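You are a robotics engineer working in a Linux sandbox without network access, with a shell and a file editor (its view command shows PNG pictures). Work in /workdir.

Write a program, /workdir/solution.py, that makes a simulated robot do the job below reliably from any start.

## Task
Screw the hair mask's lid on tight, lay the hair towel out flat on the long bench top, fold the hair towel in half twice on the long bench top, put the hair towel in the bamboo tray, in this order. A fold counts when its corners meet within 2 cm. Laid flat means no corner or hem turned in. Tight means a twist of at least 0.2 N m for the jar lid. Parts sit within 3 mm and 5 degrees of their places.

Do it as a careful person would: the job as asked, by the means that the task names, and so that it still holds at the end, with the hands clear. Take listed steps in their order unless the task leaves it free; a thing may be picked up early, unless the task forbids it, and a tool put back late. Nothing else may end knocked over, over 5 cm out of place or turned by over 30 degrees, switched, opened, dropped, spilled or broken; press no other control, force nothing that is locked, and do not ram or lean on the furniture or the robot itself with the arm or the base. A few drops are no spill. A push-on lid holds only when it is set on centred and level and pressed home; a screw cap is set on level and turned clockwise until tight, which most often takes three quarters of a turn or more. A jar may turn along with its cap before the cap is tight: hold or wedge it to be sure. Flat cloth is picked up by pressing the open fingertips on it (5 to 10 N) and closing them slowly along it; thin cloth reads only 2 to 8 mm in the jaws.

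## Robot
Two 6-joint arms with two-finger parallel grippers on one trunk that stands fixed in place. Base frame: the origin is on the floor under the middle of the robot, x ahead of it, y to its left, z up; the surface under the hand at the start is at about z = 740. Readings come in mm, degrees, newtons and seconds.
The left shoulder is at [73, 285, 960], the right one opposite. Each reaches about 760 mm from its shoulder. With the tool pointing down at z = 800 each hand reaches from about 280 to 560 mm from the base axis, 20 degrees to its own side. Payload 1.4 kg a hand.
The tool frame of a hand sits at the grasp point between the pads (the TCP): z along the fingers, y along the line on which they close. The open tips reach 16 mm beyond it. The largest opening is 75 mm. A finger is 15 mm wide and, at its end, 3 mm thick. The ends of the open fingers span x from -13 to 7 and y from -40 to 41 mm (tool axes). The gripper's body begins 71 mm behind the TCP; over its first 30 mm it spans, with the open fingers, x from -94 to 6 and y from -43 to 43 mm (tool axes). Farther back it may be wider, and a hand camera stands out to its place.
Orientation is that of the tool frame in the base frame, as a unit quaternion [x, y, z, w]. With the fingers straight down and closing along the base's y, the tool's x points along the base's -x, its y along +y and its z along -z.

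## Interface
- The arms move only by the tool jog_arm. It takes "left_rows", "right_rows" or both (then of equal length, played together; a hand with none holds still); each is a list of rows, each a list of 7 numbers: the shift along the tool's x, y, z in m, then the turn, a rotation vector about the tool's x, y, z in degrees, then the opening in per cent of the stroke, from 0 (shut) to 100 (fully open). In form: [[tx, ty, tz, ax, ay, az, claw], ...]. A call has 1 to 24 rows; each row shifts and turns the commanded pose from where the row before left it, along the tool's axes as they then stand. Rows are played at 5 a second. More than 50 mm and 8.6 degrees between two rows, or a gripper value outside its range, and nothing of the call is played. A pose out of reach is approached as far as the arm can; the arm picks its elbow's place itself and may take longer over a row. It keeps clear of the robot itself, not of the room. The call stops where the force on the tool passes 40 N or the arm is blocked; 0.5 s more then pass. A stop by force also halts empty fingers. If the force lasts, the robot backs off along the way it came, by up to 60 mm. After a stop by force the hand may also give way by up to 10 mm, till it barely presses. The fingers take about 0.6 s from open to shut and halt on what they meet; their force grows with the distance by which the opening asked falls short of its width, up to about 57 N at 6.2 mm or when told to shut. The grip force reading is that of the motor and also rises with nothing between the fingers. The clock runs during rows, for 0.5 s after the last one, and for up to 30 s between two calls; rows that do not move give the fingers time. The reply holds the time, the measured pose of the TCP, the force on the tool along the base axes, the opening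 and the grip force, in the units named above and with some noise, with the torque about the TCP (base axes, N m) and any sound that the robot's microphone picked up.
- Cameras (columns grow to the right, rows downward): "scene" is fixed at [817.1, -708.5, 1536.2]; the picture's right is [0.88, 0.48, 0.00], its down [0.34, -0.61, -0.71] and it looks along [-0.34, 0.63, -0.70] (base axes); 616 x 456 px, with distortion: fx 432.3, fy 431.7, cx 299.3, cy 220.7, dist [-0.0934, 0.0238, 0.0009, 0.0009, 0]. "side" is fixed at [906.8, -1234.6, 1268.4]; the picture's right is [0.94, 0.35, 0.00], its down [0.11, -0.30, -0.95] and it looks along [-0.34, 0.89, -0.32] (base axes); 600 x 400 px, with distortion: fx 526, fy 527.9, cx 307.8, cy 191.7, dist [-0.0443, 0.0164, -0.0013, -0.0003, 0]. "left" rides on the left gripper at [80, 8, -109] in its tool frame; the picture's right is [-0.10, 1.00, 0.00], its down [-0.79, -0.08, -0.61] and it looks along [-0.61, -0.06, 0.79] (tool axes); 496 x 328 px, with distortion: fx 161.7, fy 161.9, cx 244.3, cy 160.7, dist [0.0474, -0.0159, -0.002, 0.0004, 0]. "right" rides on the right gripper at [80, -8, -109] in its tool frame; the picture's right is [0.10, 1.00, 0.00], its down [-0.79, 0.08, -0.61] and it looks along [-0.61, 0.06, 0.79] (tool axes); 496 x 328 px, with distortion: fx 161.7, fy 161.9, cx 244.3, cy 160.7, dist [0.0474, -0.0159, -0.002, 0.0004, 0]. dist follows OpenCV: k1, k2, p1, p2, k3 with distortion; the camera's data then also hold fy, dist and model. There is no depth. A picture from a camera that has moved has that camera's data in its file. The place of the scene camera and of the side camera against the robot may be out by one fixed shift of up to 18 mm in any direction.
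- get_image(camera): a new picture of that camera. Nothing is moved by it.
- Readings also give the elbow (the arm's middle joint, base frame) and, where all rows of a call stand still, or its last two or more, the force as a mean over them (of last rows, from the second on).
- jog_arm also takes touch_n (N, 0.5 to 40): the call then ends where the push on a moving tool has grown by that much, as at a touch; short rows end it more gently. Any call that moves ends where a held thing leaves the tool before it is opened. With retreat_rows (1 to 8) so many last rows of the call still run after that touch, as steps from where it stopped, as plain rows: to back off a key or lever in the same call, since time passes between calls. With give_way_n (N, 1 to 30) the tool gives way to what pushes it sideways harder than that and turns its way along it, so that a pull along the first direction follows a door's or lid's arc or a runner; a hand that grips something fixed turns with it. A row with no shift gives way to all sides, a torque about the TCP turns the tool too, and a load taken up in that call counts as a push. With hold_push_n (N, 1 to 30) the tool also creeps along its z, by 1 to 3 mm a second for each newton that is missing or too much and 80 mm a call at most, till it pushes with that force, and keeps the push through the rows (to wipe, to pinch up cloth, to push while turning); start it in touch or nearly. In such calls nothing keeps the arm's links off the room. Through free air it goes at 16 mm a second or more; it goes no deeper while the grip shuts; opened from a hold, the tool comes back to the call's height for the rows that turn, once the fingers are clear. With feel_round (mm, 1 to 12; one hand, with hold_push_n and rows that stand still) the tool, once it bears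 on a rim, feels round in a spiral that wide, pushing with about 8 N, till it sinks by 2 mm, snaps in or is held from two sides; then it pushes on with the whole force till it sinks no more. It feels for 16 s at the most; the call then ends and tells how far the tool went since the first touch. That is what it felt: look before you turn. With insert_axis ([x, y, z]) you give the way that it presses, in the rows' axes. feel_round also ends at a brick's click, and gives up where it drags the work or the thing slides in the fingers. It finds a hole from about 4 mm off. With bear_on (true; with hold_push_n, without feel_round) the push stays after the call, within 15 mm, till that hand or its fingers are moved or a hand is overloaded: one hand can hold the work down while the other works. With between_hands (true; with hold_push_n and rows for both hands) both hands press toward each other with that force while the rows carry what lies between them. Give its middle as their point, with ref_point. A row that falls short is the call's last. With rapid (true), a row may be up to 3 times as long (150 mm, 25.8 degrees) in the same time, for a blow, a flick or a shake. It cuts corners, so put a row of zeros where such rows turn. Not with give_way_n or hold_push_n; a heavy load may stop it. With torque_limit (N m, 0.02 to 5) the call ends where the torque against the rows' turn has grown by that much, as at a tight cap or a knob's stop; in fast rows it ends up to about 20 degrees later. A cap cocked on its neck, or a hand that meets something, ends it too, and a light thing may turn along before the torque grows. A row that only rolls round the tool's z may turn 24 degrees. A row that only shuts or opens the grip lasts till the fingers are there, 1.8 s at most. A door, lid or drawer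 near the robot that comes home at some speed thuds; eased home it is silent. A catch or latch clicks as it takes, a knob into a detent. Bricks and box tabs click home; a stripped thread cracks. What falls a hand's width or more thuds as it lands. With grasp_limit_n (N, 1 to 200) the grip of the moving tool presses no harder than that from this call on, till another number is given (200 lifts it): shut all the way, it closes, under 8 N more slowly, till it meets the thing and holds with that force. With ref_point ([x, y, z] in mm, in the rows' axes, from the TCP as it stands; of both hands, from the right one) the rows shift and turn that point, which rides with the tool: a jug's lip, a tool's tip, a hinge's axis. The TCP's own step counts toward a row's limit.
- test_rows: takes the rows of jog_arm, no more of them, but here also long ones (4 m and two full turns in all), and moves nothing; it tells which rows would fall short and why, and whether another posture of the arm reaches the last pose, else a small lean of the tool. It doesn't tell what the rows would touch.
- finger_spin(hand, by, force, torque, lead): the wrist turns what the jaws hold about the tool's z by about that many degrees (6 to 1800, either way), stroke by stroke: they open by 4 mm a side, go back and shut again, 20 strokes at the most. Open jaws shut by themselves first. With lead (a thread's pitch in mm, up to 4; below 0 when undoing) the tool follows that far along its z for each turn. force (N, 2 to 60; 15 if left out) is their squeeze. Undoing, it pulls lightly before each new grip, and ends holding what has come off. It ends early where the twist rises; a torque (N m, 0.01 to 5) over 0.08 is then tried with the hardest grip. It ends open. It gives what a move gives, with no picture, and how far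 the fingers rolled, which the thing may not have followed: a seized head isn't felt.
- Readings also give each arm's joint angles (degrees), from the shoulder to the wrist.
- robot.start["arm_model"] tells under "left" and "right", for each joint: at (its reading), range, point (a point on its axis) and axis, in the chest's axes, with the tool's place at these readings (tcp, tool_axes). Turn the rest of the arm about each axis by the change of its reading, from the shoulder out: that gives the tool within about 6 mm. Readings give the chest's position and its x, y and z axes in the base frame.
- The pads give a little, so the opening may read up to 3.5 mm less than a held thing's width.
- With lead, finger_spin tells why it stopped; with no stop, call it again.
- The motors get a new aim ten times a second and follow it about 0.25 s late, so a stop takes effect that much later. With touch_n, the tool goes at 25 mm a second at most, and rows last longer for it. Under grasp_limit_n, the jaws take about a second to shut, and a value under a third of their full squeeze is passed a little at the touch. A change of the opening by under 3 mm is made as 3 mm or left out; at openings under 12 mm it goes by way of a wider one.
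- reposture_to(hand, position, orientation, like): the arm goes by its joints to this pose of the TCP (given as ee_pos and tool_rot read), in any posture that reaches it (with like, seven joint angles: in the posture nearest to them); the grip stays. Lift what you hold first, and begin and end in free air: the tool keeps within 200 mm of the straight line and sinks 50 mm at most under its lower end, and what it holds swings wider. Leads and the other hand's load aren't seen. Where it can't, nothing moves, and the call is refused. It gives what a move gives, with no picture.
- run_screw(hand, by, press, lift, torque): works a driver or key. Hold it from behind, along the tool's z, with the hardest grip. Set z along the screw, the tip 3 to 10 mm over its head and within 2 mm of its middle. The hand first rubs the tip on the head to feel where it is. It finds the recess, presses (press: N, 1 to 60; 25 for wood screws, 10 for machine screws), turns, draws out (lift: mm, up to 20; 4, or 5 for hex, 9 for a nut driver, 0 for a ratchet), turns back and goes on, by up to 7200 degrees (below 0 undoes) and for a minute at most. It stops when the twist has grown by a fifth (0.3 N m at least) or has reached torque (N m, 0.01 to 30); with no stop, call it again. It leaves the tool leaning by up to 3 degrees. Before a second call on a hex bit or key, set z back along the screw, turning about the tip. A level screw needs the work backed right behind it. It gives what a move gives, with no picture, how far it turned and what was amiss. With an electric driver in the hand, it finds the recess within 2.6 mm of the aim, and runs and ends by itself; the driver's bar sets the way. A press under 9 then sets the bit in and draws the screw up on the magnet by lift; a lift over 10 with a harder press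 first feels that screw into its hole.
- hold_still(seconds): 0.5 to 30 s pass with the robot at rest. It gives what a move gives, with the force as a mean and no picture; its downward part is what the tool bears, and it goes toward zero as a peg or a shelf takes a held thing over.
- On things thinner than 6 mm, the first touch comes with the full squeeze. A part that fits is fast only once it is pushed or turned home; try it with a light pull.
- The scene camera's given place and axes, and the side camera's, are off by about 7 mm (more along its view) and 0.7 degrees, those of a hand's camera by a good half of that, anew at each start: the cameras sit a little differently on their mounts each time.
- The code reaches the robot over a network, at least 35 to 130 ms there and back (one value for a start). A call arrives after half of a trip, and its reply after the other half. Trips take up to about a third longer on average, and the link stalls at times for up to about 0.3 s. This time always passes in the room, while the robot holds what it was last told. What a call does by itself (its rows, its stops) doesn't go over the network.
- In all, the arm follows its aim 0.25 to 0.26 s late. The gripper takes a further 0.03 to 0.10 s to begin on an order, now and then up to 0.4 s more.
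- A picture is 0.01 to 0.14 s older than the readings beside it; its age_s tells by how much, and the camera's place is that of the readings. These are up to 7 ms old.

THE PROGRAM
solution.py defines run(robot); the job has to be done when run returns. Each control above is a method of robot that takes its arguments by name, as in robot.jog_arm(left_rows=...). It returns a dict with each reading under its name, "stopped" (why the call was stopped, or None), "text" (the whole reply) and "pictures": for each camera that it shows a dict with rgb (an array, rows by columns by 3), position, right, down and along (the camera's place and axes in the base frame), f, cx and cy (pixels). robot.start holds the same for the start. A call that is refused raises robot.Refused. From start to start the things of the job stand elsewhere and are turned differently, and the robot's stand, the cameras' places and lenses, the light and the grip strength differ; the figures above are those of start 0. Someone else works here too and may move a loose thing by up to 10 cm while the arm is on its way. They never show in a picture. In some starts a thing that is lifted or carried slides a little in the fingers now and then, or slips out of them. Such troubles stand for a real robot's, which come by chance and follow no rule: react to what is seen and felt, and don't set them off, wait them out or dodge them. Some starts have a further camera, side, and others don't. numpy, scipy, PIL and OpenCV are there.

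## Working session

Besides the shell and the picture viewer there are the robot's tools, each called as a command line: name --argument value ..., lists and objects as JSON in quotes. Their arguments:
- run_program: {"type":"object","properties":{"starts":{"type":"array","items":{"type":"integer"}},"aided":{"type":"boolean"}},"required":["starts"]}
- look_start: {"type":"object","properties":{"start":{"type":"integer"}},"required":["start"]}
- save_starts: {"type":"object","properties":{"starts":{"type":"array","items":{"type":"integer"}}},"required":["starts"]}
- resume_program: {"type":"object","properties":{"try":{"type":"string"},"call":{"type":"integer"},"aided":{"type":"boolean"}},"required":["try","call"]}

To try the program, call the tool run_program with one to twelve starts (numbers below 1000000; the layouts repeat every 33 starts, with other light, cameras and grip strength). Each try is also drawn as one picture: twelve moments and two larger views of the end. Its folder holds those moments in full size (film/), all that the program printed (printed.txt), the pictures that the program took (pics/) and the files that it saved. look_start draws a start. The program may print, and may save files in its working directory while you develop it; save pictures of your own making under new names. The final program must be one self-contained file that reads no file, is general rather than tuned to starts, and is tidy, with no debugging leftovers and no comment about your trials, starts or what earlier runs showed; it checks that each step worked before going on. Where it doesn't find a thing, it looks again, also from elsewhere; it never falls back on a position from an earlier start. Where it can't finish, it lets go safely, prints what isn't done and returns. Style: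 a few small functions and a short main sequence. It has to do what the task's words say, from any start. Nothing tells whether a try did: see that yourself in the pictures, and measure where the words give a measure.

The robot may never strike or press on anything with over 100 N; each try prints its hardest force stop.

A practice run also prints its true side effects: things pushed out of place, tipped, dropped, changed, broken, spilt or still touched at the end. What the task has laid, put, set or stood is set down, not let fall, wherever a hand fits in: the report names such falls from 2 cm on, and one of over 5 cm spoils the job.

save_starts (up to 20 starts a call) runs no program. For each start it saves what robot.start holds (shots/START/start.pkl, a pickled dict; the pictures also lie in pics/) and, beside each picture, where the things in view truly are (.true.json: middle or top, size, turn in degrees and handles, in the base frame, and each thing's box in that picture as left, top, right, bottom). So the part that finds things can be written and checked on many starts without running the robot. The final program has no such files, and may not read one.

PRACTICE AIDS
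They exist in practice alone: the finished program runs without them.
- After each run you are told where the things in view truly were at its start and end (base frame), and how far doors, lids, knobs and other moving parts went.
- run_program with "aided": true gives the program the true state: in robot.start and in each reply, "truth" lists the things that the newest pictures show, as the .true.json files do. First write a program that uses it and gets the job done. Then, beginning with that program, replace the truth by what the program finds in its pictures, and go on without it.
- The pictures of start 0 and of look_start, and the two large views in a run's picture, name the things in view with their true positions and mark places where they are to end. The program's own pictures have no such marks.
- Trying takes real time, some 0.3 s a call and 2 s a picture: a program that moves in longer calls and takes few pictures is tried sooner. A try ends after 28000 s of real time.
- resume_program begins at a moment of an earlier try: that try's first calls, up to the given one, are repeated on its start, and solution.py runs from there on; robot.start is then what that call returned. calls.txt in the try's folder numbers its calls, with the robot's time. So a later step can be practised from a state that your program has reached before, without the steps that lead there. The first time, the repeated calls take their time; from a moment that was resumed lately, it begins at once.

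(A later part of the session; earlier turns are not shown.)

```bash
cd /workdir; cat dev/src/a_core.py; cat dev/pk.py
```

```text
"""Screw the hair mask's lid on, lay the towel flat, fold it twice and put it in the tray.

Lengths are in mm and angles in degrees, in the robot's base frame.
"""
import itertools
import re

import cv2
import numpy as np
from scipy.ndimage import map_coordinates
from scipy.optimize import least_squares
from scipy.spatial.transform import Rotation

BENCH_Z = 740.0
UP = np.array([0.0, 0.0, 1.0])


class Trouble(Exception):
    """A step cannot be carried out."""


# ------------------------------------------------------------------ geometry

def turn(axis, degrees):
    """Rotation matrix about the x (0), y (1) or z (2) axis."""
    c, s = np.cos(np.radians(degrees)), np.sin(np.radians(degrees))
    i, j = (axis + 1) % 3, (axis + 2) % 3
    m = np.eye(3)
    m[i, i], m[i, j], m[j, i], m[j, j] = c, -s, s, c
    return m


def rotation(vector):
    return Rotation.from_rotvec(vector, degrees=True).as_matrix()


def rotation_vector(matrix):
    return Rotation.from_matrix(matrix).as_rotvec(degrees=True)


def norm(v):
    return np.linalg.norm(v, axis=-1)


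def unit(v):
    return v / np.maximum(norm(v), 1e-9)[..., None]


def bearing(v):
    return np.degrees(np.arctan2(v[1], v[0]))


def heading(degrees):
    return turn(2, degrees)[:, 0]


def wrap(degrees, period=360):
    return (degrees + period / 2) % period - period / 2


def at(point, height):
    """The point at this height over the bench."""
    return np.array([point[0], point[1], BENCH_Z + height])


def flat(v):
    return np.array([v[0], v[1], 0.0])


# ---------------------------------------------------------------- kinematics

DOWN = np.diag([-1.0, 1.0, -1.0])
SHOULDER, UPPER_ARM, FOREARM, WRIST, ELBOW_BEND = 20.0, 264.0, 252.3, 73.9, 13.76
TOOL = np.array([44.0, 0.0, 166.4])
TIP = np.array([-3.0, 0.0, 16.0])
LOW = np.array([-140, -85, 24, -86, -84, -115])
HIGH = np.array([140, 112, 168, 86, 84, 115])
STIFFNESS = np.array([80, 80, 80, 10, 10, 10])
FRICTION = np.array([0.2, 0.55, 0.35, 0.25, 0.1, 0.33])


def wrist_turn(pitch, side, roll):
    return turn(1, -pitch) @ turn(0, side) @ turn(2, roll) @ DOWN


def chain(base, q):
    """Places and axes of the six joints, then the fingertips' place and the tool's axes."""
    plane = turn(2, q[0])
    shoulder = base + plane[:, 0] * SHOULDER
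    elbow = shoulder + plane @ turn(1, q[1])[:, 2] * UPPER_ARM
    wrist = elbow + plane @ turn(1, q[1] + q[2] - ELBOW_BEND)[:, 2] * FOREARM
    link = plane @ turn(1, q[1] + q[2] + q[3] - 180)
    centre = wrist - link[:, 2] * WRIST
    tool = link @ wrist_turn(0, q[4], q[5])
    places = np.array([base, shoulder, elbow, wrist, centre, centre])
    axes = np.array([UP, plane[:, 1], plane[:, 1], plane[:, 1], link[:, 0], -tool[:, 2]])
    return places, axes, centre + tool @ (TOOL + TIP), tool


def inverse(base, tip, tool):
    """Joint angles that put the fingertips there; beyond the reach the elbow is straight."""
    centre = tip - tool @ (TOOL + TIP) - base
    swing = bearing(centre)
    local = turn(2, -swing) @ tool
    side = np.degrees(np.arcsin(np.clip(local[1, 2], -1, 1)))
    pitch = np.degrees(np.arctan2(local[0, 2], -local[2, 2]))
    roll = bearing(wrist_turn(pitch, side, 0).T @ local @ [1, 0, 0] * [1, -1, 0])
    out = norm(centre[:2]) - SHOULDER - WRIST * np.sin(np.radians(pitch))
    up = centre[2] + WRIST * np.cos(np.radians(pitch))
    cosine = (out ** 2 + up ** 2 - UPPER_ARM ** 2 - FOREARM ** 2) / (2 * UPPER_ARM * FOREARM)
    bend = np.arccos(np.clip(cosine, -1, 1))
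    lean = np.degrees(np.arctan2(out, up)
                      - np.arctan2(FOREARM * np.sin(bend), UPPER_ARM + FOREARM * np.cos(bend)))
    elbow = np.degrees(bend) + ELBOW_BEND
    return np.array([swing, lean, elbow, 180 - pitch - lean - elbow, side, roll])


def leaning(yaw, tilt):
    """The tool pointing down and toward yaw, with both fingertips at one height."""
    return turn(2, yaw) @ turn(1, -tilt) @ DOWN


def yaw_of(tool):
    return bearing(tool[:, 1]) - 90


def tilt_of(tool):
    return np.degrees(np.arccos(np.clip(-tool[2, 2], -1, 1)))


class Arm:
    """One arm. Its poses are those of the point between the fingertips, as they truly are."""

    def __init__(self, name):
        self.name = name
        self.sign = 1 if name == 'left' else -1
        self.base = np.array([60.0, 300.0 * self.sign, 960.0])
        self.offset = np.zeros(6)
        self.grip = 75.0
        self.load = None

    def read(self, reply):
        tool = Rotation.from_quat(reply[self.name + '_tool_rot']).as_matrix()
        self.read_pose = np.array(reply[self.name + '_ee_pos']), tool
        self.q = inverse(self.base, self.read_pose[0] + tool @ TIP, tool) + self.offset
        self.tip, self.tool = chain(self.base, self.q)[2:]
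        self.gap = reply[self.name + '_finger_gap']
        self.force = np.array(reply[self.name + '_contact_force'])
        self.torque = np.array(reply[self.name + '_wrist_torque'])

    def rest(self):
        """Take the measured pose as the commanded one."""
        self.sent, self.aim, self.trim = self.read_pose, self.q, np.zeros(6)

    def goal(self):
        return chain(self.base, self.aim)[2:]

    def leeway(self, q):
        """Degrees to the nearest joint limit."""
        return min((q - self.offset - LOW).min(), (HIGH - q + self.offset).min())

    def reaches(self, tip, tool, margin=2.0):
        return self.leeway(inverse(self.base, tip, tool)) > margin

    def pose(self, tip, pitch=0, roll=0, yaw=None, lift=0, side=0):
        """The pose with the pitch nearest to the one asked that is in reach, also when lifted."""
        for tilt in sorted(range(-20, 130), key=lambda other: abs(other - pitch)):
            tool = self.posed(tip, tilt, side, roll) if yaw is None else leaning(yaw, tilt)
            if self.reaches(tip, tool) and (not lift or self.reaches(tip + lift * UP, tool)):
                return tip, tool
        raise Trouble('the %s hand cannot reach %s' % (self.name, tip.round()))

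    def shifted(self, shift):
        """The aim moved by this much, with the wrist as it is where the reach allows."""
        return self.pose(self.goal()[0] + shift, round(180 - self.aim[1:4].sum()), self.aim[5], side=self.aim[4])

    def posed(self, tip, pitch, side=0.0, roll=0.0):
        """The tool's axes for wrist angles given against the arm's own plane."""
        wrist = wrist_turn(pitch, side, roll)
        way = (tip - self.base)[:2]
        skew = np.clip((wrist @ (TOOL + TIP))[1] / norm(way), -1, 1)
        return turn(2, bearing(way) - np.degrees(np.arcsin(skew))) @ wrist

    def line(self, start, end, shares):
        """Joint angles along the straight line between two postures."""
        tips = [chain(self.base, q)[2] for q in (start, end)]
        wrists = [np.array([180 - q[1:4].sum(), q[4], q[5]]) for q in (start, end)]
        path = []
        for share in shares:
            tip = tips[0] + share * (tips[1] - tips[0])
            wrist = wrists[0] + share * (wrists[1] - wrists[0])
            for extra in range(0, 60, 2):
                q = inverse(self.base, tip, self.posed(tip, *(wrist + [extra, 0, 0])))
                if self.leeway(q) > min(0, self.leeway(start), self.leeway(end)) - 0.5:
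                    break
            else:
                q = start + share * (end - start)
            path.append(q)
        return path

    def pushing(self, q, force):
        """How far the soft joints must be told beyond q to push with this force."""
        places, axes, tip, _ = chain(self.base, q)
        torques = np.cross(axes, (tip - places) / 1000) @ force
        return np.degrees(torques / STIFFNESS)

    def row(self, q, grip):
        """The row that takes the commanded pose to these joint angles."""
        tip, tool = chain(self.base, np.clip(q - self.offset, LOW - 2, HIGH + 2))[2:]
        place, (last_place, last_tool) = tip - tool @ TIP, self.sent
        shift, spin = last_tool.T @ (place - last_place), rotation_vector(last_tool.T @ tool)
        shift, spin = shift / max(1, norm(shift) / 49.5), spin / max(1, norm(spin) / 8.5)
        self.sent = last_place + last_tool @ shift, last_tool @ rotation(spin)
        return [*map(float, shift / 1000), *map(float, spin), float(np.clip(grip / 0.75, 0, 100))]


# -------------------------------------------------------------------- motion

# After a move this fast (mm/s) the soft arms get two more rows to stop swaying.
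BRISK = 120.0


class Body:
    """Both arms, moved together."""

    def __init__(self, robot):
        self.robot = robot
        self.left, self.right = self.arms = Arm('left'), Arm('right')
        self.update(robot.start)
        for arm in self.arms:
            arm.rest()
            arm.grip = arm.gap if arm.gap > 15 else 0.0

    def other(self, arm):
        return self.left if arm is self.right else self.right

    def update(self, reply):
        self.reply = reply
        for arm in self.arms:
            arm.read(reply)

    def play(self, paths, **options):
        """Run lists of (joint angles, opening), one for each arm. True if nothing stopped it."""
        first = setbacks = 0
        while first < len(next(iter(paths.values()))):
            steps = {arm: [(arm.row(*step), arm.sent) for step in path[first:first + 24]]
                     for arm, path in paths.items()}
            self.update(self.robot.jog_arm(**options, **{
                arm.name + '_rows': [row for row, _ in steps[arm]] for arm in paths}))
            why = self.reply['stopped']
            short = dict(re.findall(r'(\w+) hand out of reach[^:]*: row (\d+)', self.reply['text']))
            if why and 'left the tool' not in why:
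                for arm in paths:
                    arm.rest()
                return False
            done = 24
            if why or short:
                # Thin cloth can read as lost while it is held, so the rest is played too.
                done = int(re.search(r'row (\d+)', why).group(1) if why else min(short.values(), key=int))
                setbacks += 1
                for arm in paths:
                    arm.sent = arm.read_pose if why or arm.name in short else steps[arm][done - 1][1]
            if setbacks > 8:
                for arm in paths:
                    arm.rest()
                raise Trouble('the arms cannot follow their way')
            first += max(1, done - bool(why))
        return True

    def allows(self, arm, tip, tool):
        """Whether the arm keeps clear of the robot itself in this pose."""
        tip, tool = chain(arm.base, inverse(arm.base, tip, tool) - arm.offset)[2:]
        place, axes = arm.sent
        row = [*axes.T @ (tip - tool @ TIP - place) / 1000, *rotation_vector(axes.T @ tool), 100]
        return 'would meet' not in self.robot.test_rows(**{arm.name + '_rows': [list(map(float, row))]})['text']

    def move(self, routes, speed=200.0, smooth=False, push=0.0, spin=37.5, opening=None, rows=1, **options):
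        """Take each arm along its route: a pose (tip, tool or None), or a list of poses."""
        legs = {}
        for arm, route in routes.items():
            stops = [arm.aim]
            for tip, tool in route if isinstance(route, list) else [route]:
                tool = chain(arm.base, stops[-1])[3] if tool is None else tool
                stops.append(inverse(arm.base, tip, tool))
                if arm.leeway(stops[-1]) < -3:
                    raise Trouble('the %s hand cannot reach %s' % (arm.name, tip.round()))
            legs[arm] = list(zip(stops, stops[1:]))
        lengths = np.max([[self.rows_needed(arm, *leg, speed, spin) for leg in legs[arm]]
                          for arm in legs], axis=0) + 1e-6
        count = max(rows, int(np.ceil(lengths.sum() * (1.5 if smooth else 1))))
        times = np.arange(1, count + 1) / count
        if smooth:
            times = times ** 2 * (3 - 2 * times)
        progress = np.interp(times * lengths.sum(), np.r_[0, lengths.cumsum()],
                             np.arange(len(lengths) + 1))
        paths = {}
        for arm in legs:
            paths[arm] = []
            grips = np.linspace(arm.grip, arm.grip if opening is None else opening, count + 1)[1:]
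            for along, arm.grip in zip(progress, grips):
                leg = min(int(along), len(lengths) - 1)
                q = arm.line(*legs[arm][leg], [along - leg])[0]
                moving = abs(q - arm.aim) > 0.03
                arm.trim = np.where(moving, FRICTION * np.sign(q - arm.aim), arm.trim)
                arm.aim = q
                paths[arm].append((q + arm.trim + arm.pushing(q, -push * UP), arm.grip))
            if speed >= BRISK and not options:
                paths[arm] += 2 * paths[arm][-1:]
        return self.play(paths, **options)

    @staticmethod
    def rows_needed(arm, start, end, speed, spin):
        poses = [chain(arm.base, q)[2:] for q in arm.line(start, end, np.linspace(0, 1, 5))]
        angle = 4 * max(norm(rotation_vector(a[1].T @ b[1])) for a, b in zip(poses, poses[1:]))
        return 5 * max(norm(poses[-1][0] - poses[0][0]) / speed, angle / spin)

    def settle(self, arms, within=1.5):
        """Creep on against the joints' friction till the readings agree with the aim."""
        for _ in range(4):
            late = [arm for arm in arms if norm(arm.goal()[0] - arm.tip) > within]
            if not late:
                return
            for arm in late:
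                miss = arm.aim - arm.q
                held = arm.trim + miss
                loose = FRICTION * np.sign(miss) * 0.8
                fresh = np.where(held * miss > loose * miss, held, loose)
                arm.trim = np.clip(np.where(abs(miss) > 0.08, fresh, arm.trim), -1.5, 1.5)
            self.play({arm: [(arm.aim + arm.trim, arm.grip)] for arm in late})

    def set_grip(self, openings, rows=1, push=0.0, **options):
        """Open or shut the fingers over so many rows, pushing down with this force."""
        paths = {}
        for arm, opening in openings.items():
            q = arm.aim + arm.trim + arm.pushing(arm.aim, -push * UP)
            paths[arm] = [(q, g) for g in np.linspace(arm.grip, opening, rows + 1)[1:]]
            arm.grip = opening
        return self.play(paths, **options)

    def press(self, arms, force):
        """Bear down with this force, without any other motion."""
        self.set_grip({arm: arm.grip for arm in arms}, 2, force)

    def wait(self, seconds):
        self.update(self.robot.hold_still(seconds=seconds))
from tw import *
def packet(S,room,b):
    G['b']=b; room.places={CLOSED:np.array([250,-560,740.])}; room.slack=30
    a=b.left; a.grip=75; pic(S,'left','right'); C=S.C(); c=np.array(S.truth['hair towel']['centre'])
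    box=Shape(c,bearing(C.mean(0)-c)-62,(131,218))
    b.move({b.right:parked(b.right),a:view(a,box.centre,200)})
    box=outline(room,[room.look(a.name)],box)[0]; state(S,box,'start'); return a,box
def even(room,arm,box,side,out=100,pull=30,high=30):
    b=room.body; o=side*box.axes[:,1]
    straddle(room,arm,box,side,0,62,10,30,out)
    start,tool=arm.goal(); tw_=unit(flat(start-arm.base))
    def way(*st): return {arm:[leaned(arm,at(start+x*o,h),tool,tw_) for x,h in st]}
    carry(b,way((0,high),(pull-15,max(36,high/2)),(pull,20)),100); LOC(box,'over')
    b.move(way((pull+13,20)),60,opening=40,rows=8); b.move(way((pull+27,20)),60,opening=70,rows=3)
    place=Shape(box.centre+pull*o,box.yaw,(131,218))
    b.move({arm:way((pull+27,110))[arm]+[view(arm,place.centre,200)]},speed=120)
    return outline(room,[room.look(arm.name)],place)[0]
def hang(room,arm,box,out):
    poses,place=bench_way(room,arm,lift_packet(room,arm,box,1,out),box,1)
    return outline(room,[lay_packet(room,arm,poses,place)],place)[0]
def tray(S,room,box):
    try: put_in_tray(room,box,1)
    except Trouble as e: log('## trouble',e)
    state(S,Shape(room.tray.centre,room.tray.yaw-90+180*(np.cos(np.radians(room.tray.yaw))<0),(131,218)),'tray')
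def strip_of(S,room,b):
    G['b']=b; room.places={CLOSED:np.array([250,-560,740.])}; room.slack=30
    pic(S,'left'); return check_strip(room,strip_box(S))
def midfold(S,room,strip,side=1,opening=56,end=150,x=0):
    b=room.body; arm=room.nearest(room.tray.centre); al=side*strip.axes[:,1]
    b.move({b.other(arm):parked(b.other(arm))})
    log('strip',strip.centre,strip.yaw); LOC(strip,'before')
    pinch(b,{arm:(strip.point([x,0]),strip.yaw,np.zeros(3))},opening); LOC(strip,'pinched')
    start,tool=arm.goal()
    def way(*st): return {arm:[leaned(arm,at(start+y*al,h),tool,-al,l) for y,h,l in st]}
    carry(b,way((0,60,0),(0,150,0),(-20,265,10),(end-320,265,20))); LOC(strip,'up'); log('lean',rotation_vector(arm.tool@tool.T)); pic(S,arm.name,'right')
    b.move(way((end-310,235,20),(end-190,185,30)),speed=100); LOC(strip,'touched'); pic(S,arm.name)
    b.move(way((end-110,118,40),(end-30,42,45),(end,20,45)),speed=100); b.settle([arm]); LOC(strip,'over')
    b.set_grip({arm:30},4)
    b.move({arm:leaned(arm,arm.goal()[0]-60*arm.goal()[1][:,2],arm.goal()[1],-al)},speed=100)
    place=Shape(start+(end-95)*al,strip.yaw,(131,218))
    b.move({arm:view(arm,place.centre,200)})
    box=outline(room,[room.look(arm.name)],place)[0]; log('box',box.size,(box.centre-place.centre)@place.axes,box.yaw-place.yaw); LOC(box,'laid')
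    return box
def shear(room,arm,box,out=80,extra=30,most=30,high=235,tag='',pull=0):
    """straddle, hang, lay with more lean"""
    b=room.body; o=box.axes[:,1]
    straddle(room,arm,box,1,0,62,10,most,out)
    start,tool=arm.goal(); tw_=unit(flat(start-arm.base)); R=rotation(-extra*box.axes[:,0])
    log('  lean at grip %.0f'%np.degrees(np.arcsin(-tool[:,2]@o)),'gap',arm.gap,'from hem',(start-box.centre)@o-box.size[1]/2)
    def way(*st): return {arm:[leaned(arm,at(start+x*o,h),rotation(-e*extra*box.axes[:,0])@tool,tw_) for x,h,e in st]}
    if high>200:
        carry(b,way((-2,30,0),(-16,120,0),(-36,235,.5)))
        carry(b,way((pull-180,235,.5),(pull-180,187,.5),(pull-125,160,1),(pull-55,95,1),(pull-15,40,1),(pull,24,1)),100)
    else:
        carry(b,way((-2,30,0),(-10,high,.5),(pull-20,max(high/2,30),1),(pull,24,1)),100)
    b.settle([arm]); LOC(box,'over'); pic(S_[0],arm.name)
    p,t=arm.goal()
    b.move({arm:(p+6*UP+5*o,t)},60,opening=36,rows=6)
    b.move({arm:leaned(arm,arm.goal()[0]-70*t[:,2],t,tw_)},speed=80)
    place=Shape(box.centre+(pull+5)*o,box.yaw,(131,218))
    b.move({arm:[arm.shifted(50*UP),view(arm,place.centre,200)]},speed=120)
    nb=outline(room,[room.look(arm.name)],place)[0]; state(G['S'],nb,tag); log('  box',nb.size,(nb.centre-box.centre)@box.axes,nb.yaw-box.yaw); return nb
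class _S:
    def __getitem__(s,i): return G['S']
S_=_S()
def slide(room,arm,strip,side,way=12,push=4,inx=22,iny=30,grip=0):
    b=room.body; o=side*strip.axes[:,1]
    b.move({arm:view(arm,strip.point([30,side*(LENGTH/2-30)]),110)})
    near,far,hem=towel_end(room,arm,strip,side); log('  ends %.0f %.0f %.0f'%(near,far,hem))
    p=strip.point([far-inx,hem-side*iny]); place=(p,strip.yaw,way*o)
    arm.grip=grip
    b.move({arm:[over(arm,place,45),over(arm,place,20)]},speed=130); b.settle([arm],2.0)
    b.move({arm:over(arm,place,10)},speed=25); b.press([arm],push); LOC(strip,'pressed')
    b.move({arm:over(arm,place,10,1)},speed=15,push=push); b.press([arm],push); LOC(strip,'slid')
    b.move({arm:arm.shifted(60*UP)},speed=100); LOC(strip,'left')
def straddle2(room,arm,box,out,back,depth=62,thickness=10,loose=24):
    """like straddle, but the jaws shut with this lean"""
    body,o=room.body,box.axes[:,1]; side=1
    end=box.point([out-WIDTH/4,box.size[1]/2]); arm.grip=75
    for _ in range(4):
        tilt=sweep(arm,box,1,end-depth*o,0,thickness,30)[1]
        body.move({arm:arm.pose(at(end-10*o-35*box.axes[:,0],75),tilt,yaw=box.yaw)})
        near,far,hem=towel_end(room,arm,box,1); last,end=end,box.point([near+out if out>0 else far+out,hem])
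        log('  end %.0f %.0f hem %.0f'%(near,far,hem))
        if norm(end-last)<25: break
    pin=end-depth*o; poses,tilt=sweep(arm,box,1,pin,0,thickness,30)
    body.move({arm:poses[:2]},speed=120); body.settle([arm],2.0); body.move({arm:poses[2]},speed=25); body.press([arm],6)
    for pose,opening in zip(poses[3:],(50,32)): body.move({arm:pose},push=6,opening=opening,rows=4)
    def P_(gap,lean):
        for t in range(tilt,60):
            tool=tipped(box,t,lean); p=at(pin,thickness+8*np.sin(np.radians(t)))+gap/2*tool[:,1]
            if arm.reaches(p,tool): return p,tool
    body.move({arm:P_(loose,back)},push=4,opening=loose,rows=5); LOC(box,'leaned'); pic(G['S'],arm.name)
    body.move({arm:P_(14,back)},push=4,opening=16,rows=3)
    body.set_grip({arm:0},3,4); LOC(box,'straddled'); pic(G['S'],arm.name)
    return tipped(box,tilt,30)
def even2(room,arm,box,out,back,tag='',**k):
    o=box.axes[:,1]; tool=straddle2(room,arm,box,out,back,**k); start,t0=arm.goal(); tw_=unit(flat(start-arm.base))
    carry(room.body,{arm:[leaned(arm,at(start-x*o,h),t,tw_) for x,h,t in ((2,40,t0),(16,120,leaning(box.yaw,tilt_of(t0)*0)),(36,235,tool))]})
    LOC(box,'up')
    poses,place=bench_way(room,arm,turn(2,-bearing(o))@tool,box,1)
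    nb=outline(room,[lay_packet(room,arm,poses,place)],place)[0]
    state(G['S'],nb,tag); log('  box',nb.size,(nb.centre-place.centre)@place.axes,'%.1f'%(nb.yaw-place.yaw)); return nb
def fold2(room,strip,side=1,lean0=15,lean1=50,depth=42,thick=5,gd=52,flap=43,low=22,tag='fold2',pics=True):
    body,along=room.body,side*strip.axes[:,1]; dv.GRIP_DEPTH=gd
    arm,tilt,drag=fold_plan(room,strip,side)
    body.move({body.other(arm):parked(body.other(arm))})
    tilt,inside=straddle(room,arm,strip,-side,tilt,depth,thick,lean0); log('  plan',arm.name,tilt,drag,'inside %.0f'%inside)
    if pics: pic(G['S'],arm.name)
    strip=Shape(strip.centre-drag*along,strip.yaw,strip.size)
    def route(goal,*stops): return {arm:[tipped_pose(arm,at(goal-short*along,h),strip,tilt,side*l) for short,h,l in stops]}
    goal=arm.goal()[0]+(2*(LENGTH/2-flap)-drag)*along
    carry(body,route(goal,(360-drag,25,-lean0),(364,45,-10),(316,95,lean1*.3),(230,140,lean1),(190,150,lean1),(140,135,lean1)))
    for stops in [(70,95,lean1)],[(18,45,lean1),(0,low,lean1)]:
        near,far,hem=towel_end(room,arm,strip,side); log('  dest %.0f %.0f hem %.0f'%(near,far,hem)); LOC(strip,'up')
        goal=strip.point([far-inside+3,hem-side*flap]); carry(body,route(goal,*stops),90)
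    body.settle([arm]); LOC(strip,'over'); log('tilt %.0f'%tilt_of(arm.tool))
    if pics: pic(G['S'],arm.name)
    p,t=arm.goal()
    body.move({arm:(p+4*UP,t)},60,opening=26,rows=4)
    body.move({arm:tipped_pose(arm,p+4*UP-60*t[:,2],strip,tilt,side*lean1)},speed=80)
    expected=Shape(strip.point([far-WIDTH/4,hem-side*LENGTH/4]),strip.yaw,(WIDTH/2,LENGTH/2))
    body.move({arm:[arm.shifted(40*UP),view(arm,expected.centre,200)]})
    box=outline(room,[room.look(arm.name)],expected)[0]; state(G['S'],box,tag); log('  box',box.size)
    body.move({arm:parked(arm)}); shots(room,body.left,box,tag); return box
def shots(room,arm,box,tag):
    """pictures of the corner stack with the truth"""
    S=G['S']; b=room.body; arm.grip=75; pics={}
    for name,(x,y),h,t,yaw in (('top',(-15,-35),75,0,0),('end',(10,-10),70,25,-90),('steep',(15,-35),50,5,-90)):
        try: b.move({arm:arm.pose(at(box.point(np.array([131,box.size[1]])/2+[x,y]),h),t,yaw=box.yaw+yaw)},spin=45); pics[name]=room.look(arm.name)
        except Trouble as e: log('no view',name)
    n=len(glob.glob('/workdir/dev/cs/*.pkl'))
    for p in pics.values(): p.camera=copy.copy(p.camera); p.camera.arm=copy.deepcopy(p.camera.arm)
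    pickle.dump(dict(pics=pics,C=S.C(),box=box,tag='%d %s'%(runno(),tag),bench=room.bench),open('/workdir/dev/cs/%03d.pkl'%n,'wb'))
def nudge(room,arm,box,by,inx=22,iny=9,span=72,push=5,tag='',back=0):
    b=room.body; o=box.axes[:,1]; arm.grip=span
    b.move({arm:arm.pose(at(box.point([box.size[0]/2-60,box.size[1]/2-10]),75),0,yaw=box.yaw)})
    near,far,hem=towel_end(room,arm,box,1); log('  end %.0f %.0f hem %.0f'%(near,far,hem))
    place=(box.point([far-inx,hem-iny-span/2]),box.yaw,-by/2*o)
    b.move({arm:[over(arm,place,55),over(arm,place,35)]},speed=130); b.settle([arm],2.0)
    b.move({arm:over(arm,place,10)},speed=25); b.press([arm],push); LOC(box,'pressed')
    b.move({arm:over(arm,place,10,1)},push=push,opening=span-by,rows=5); b.press([arm],push); LOC(box,'closed')
    if back:
        b.move({arm:over(arm,place,10,1-back/by)},push=push,opening=span-by+back,rows=4); LOC(box,'back')
    b.move({arm:arm.shifted(60*UP)},speed=60); LOC(box,'left'); pic(G['S'],arm.name); state(G['S'],box,tag)
def shift_top(room,strip,side=1,by=14,jaws=38,inx=13,iny=25,lift=45,back=0,push=7):
    b=room.body; places={}; S=G['S']
    b.move({a:a.pose(at(strip.point([15,a.sign*(LENGTH/2-25)]),75),0,yaw=strip.yaw) for a in b.arms})
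    for a in b.arms:
        near,far,hem=towel_end(room,a,strip,a.sign); log('  end',a.name,'%.0f %.0f %.0f'%(near,far,hem))
        places[a]=(strip.point([far-inx,hem-a.sign*iny]),strip.yaw,-jaws/2*a.sign*strip.axes[:,1])
    LOC(strip,'before'); touch(b,places,jaws); LOC(strip,'touch'); ok=gather(b,places); LOC(strip,'pinched'); pic(S,'left','right')
    base={a:a.goal() for a in b.arms}
    def way(*st): return {a:[a.pose(at(base[a][0]+x*strip.axes[:,0]+side*y*strip.axes[:,1],h),round(tilt_of(base[a][1])),yaw=yaw_of(base[a][1])) for x,y,h in st] for a in b.arms}
    b.move(way((-2,0,20),(-lift**2/200-2,0,lift+10)),speed=60); LOC(strip,'lifted'); pic(S,'left','right')
    b.move(way((-lift**2/200-2,by+back,lift+10)),speed=40); b.settle(b.arms); LOC(strip,'shifted')
    b.move(way((-2,by,22),(0,by,10)),speed=50); b.settle(b.arms); LOC(strip,'lowered')
    release(b,{a:jaws/2*a.sign*strip.axes[:,1] for a in b.arms},jaws); LOC(strip,'released'); pic(S,'left','right')
def midfold2(S,room,strip,side=1,opening=60,end=-40,x=0,lean=45,off=0,tag='mid2'):
    b=room.body; arm=room.nearest(strip.centre); al=side*strip.axes[:,1]
    b.move({b.other(arm):parked(b.other(arm))})
    LOC(strip,'before'); mid=((S.C().mean(0)-strip.centre)@strip.axes)[1]
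    pinch(b,{arm:(strip.point([x,mid+off]),strip.yaw,np.zeros(3))},opening); LOC(strip,'pinched'); pic(S,arm.name)
    start,tool=arm.goal(); t0=round(tilt_of(tool))
    def way(*st): return {arm:[tipped_pose(arm,at(start+(y+end)*al,h),strip,t0,-side*l) for y,h,l in st]}
    carry(b,way((-end,60,0),(-end,150,0),(-end,240,0))); LOC(strip,'up'); pic(S,arm.name)
    carry(b,way((250,240,25))); LOC(strip,'out'); log('tilt',tilt_of(arm.tool),rotation_vector(arm.tool@tool.T)@strip.axes); pic(S,arm.name,b.other(arm).name)
    b.move(way((240,212,25),(150,175,lean-5)),speed=100); LOC(strip,'touched'); pic(S,arm.name)
    b.move(way((90,112,lean),(25,35,lean),(0,20,lean)),speed=100); b.settle([arm]); LOC(strip,'over'); pic(S,arm.name)
    b.set_grip({arm:30},4)
    p,t=arm.goal(); b.move({arm:(p-55*t[:,2],t)},speed=100)
    place=Shape(start+(end+100)*al,strip.yaw,(131,218))
    b.move({arm:view(arm,place.centre,200)})
    box=outline(room,[room.look(arm.name)],place)[0]; log('box',box.size,(box.centre-place.centre)@place.axes,box.yaw-place.yaw); LOC(box,'laid'); state(S,box,tag)
    return box
def flat_of(S,room,b):
    G['b']=b; room.places={CLOSED:np.array([250,-560,740.])}; room.slack=30; pic(S,'left'); return tsheet(S)
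def SHEAR(tag):
    S=G['S']; b=G['b']; C=S.C(); u=unit(flat(b.left.tip-b.right.tip)); v=np.array([u[1],-u[0],0])
    f=lambda d:'along %5.1f across %5.1f up %5.1f'%(d@u,d@v,d[2])
    log('  shear',tag,'|',f(C[1]-C[0]),'|',f(C[2]-C[3]),'gaps',b.left.gap,b.right.gap)
def fold_over(room,box,side=1,shift=12,jaws=40,edge=7,iny=18,flap=50,high=115,low=20,opening=50,fwd=8,straddled=False):
    b=room.body; S=G['S']; X,Y=box.axes.T; places={}; yaws={}
    for a in b.arms:
        p=box.point([-WIDTH/2+edge+jaws/2,a.sign*(LENGTH/2-iny)])
        yaws[a]=min((box.yaw-90,box.yaw+90),key=lambda y:abs(wrap(y-bearing(p-a.base)))); places[a]=(p,yaws[a],np.zeros(3)); a.grip=jaws
    b.move({a:over(a,places[a],50) for a in b.arms}); LOC(box,'before')
    for a in b.arms:
        near,far,hem=towel_end(room,a,box,a.sign); log('  first',a.name,'%.0f %.0f hem %.0f'%(near,far,hem),yaws[a]-box.yaw)
        places[a]=(box.point([near+edge+jaws/2,hem-a.sign*iny]),yaws[a],np.zeros(3))
    pinch(b,places,jaws); LOC(box,'pinched'); pic(S,'left','right')
    start={a:a.goal() for a in b.arms}
    def way(goal,*st): return {a:[leaned(a,at(goal[a]+x*X+a.sign*2*Y,h),start[a][1],X) for x,h in st] for a in b.arms}
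    g={a:start[a][0] for a in b.arms}
    carry(b,way(g,(0,50),(0,high),(25,high-8))); LOC(box,'up')
    for st in [(-45,75)],[(-10,35),(0,low)]:
        ends={a:towel_end(room,a,box,a.sign) for a in b.arms}; log('  dest',*[np.round(e) for e in ends.values()])
        mid=np.mean([e[2] for e in ends.values()]); half=(start[b.left][0]-start[b.right][0])@Y/2
        g={a:box.point([ends[a][1]-flap,mid+side*shift+a.sign*half]) for a in b.arms}
        carry(b,way(g,*st),80); LOC(box,'on')
    b.settle(b.arms); LOC(box,'over'); pic(S,'left','right'); log('tilts',[round(tilt_of(a.tool)) for a in b.arms])
    b.set_grip({a:opening for a in b.arms},4); LOC(box,'open'); pic(S,'left','right')
    b.move(way(g,(fwd,45),(fwd+15,75)),speed=80); LOC(box,'risen')
    far=np.mean([e[1] for e in ends.values()])
    return check_strip(room,Shape(box.point([far-WIDTH/4,mid]),box.yaw,(WIDTH/2,LENGTH)))
```

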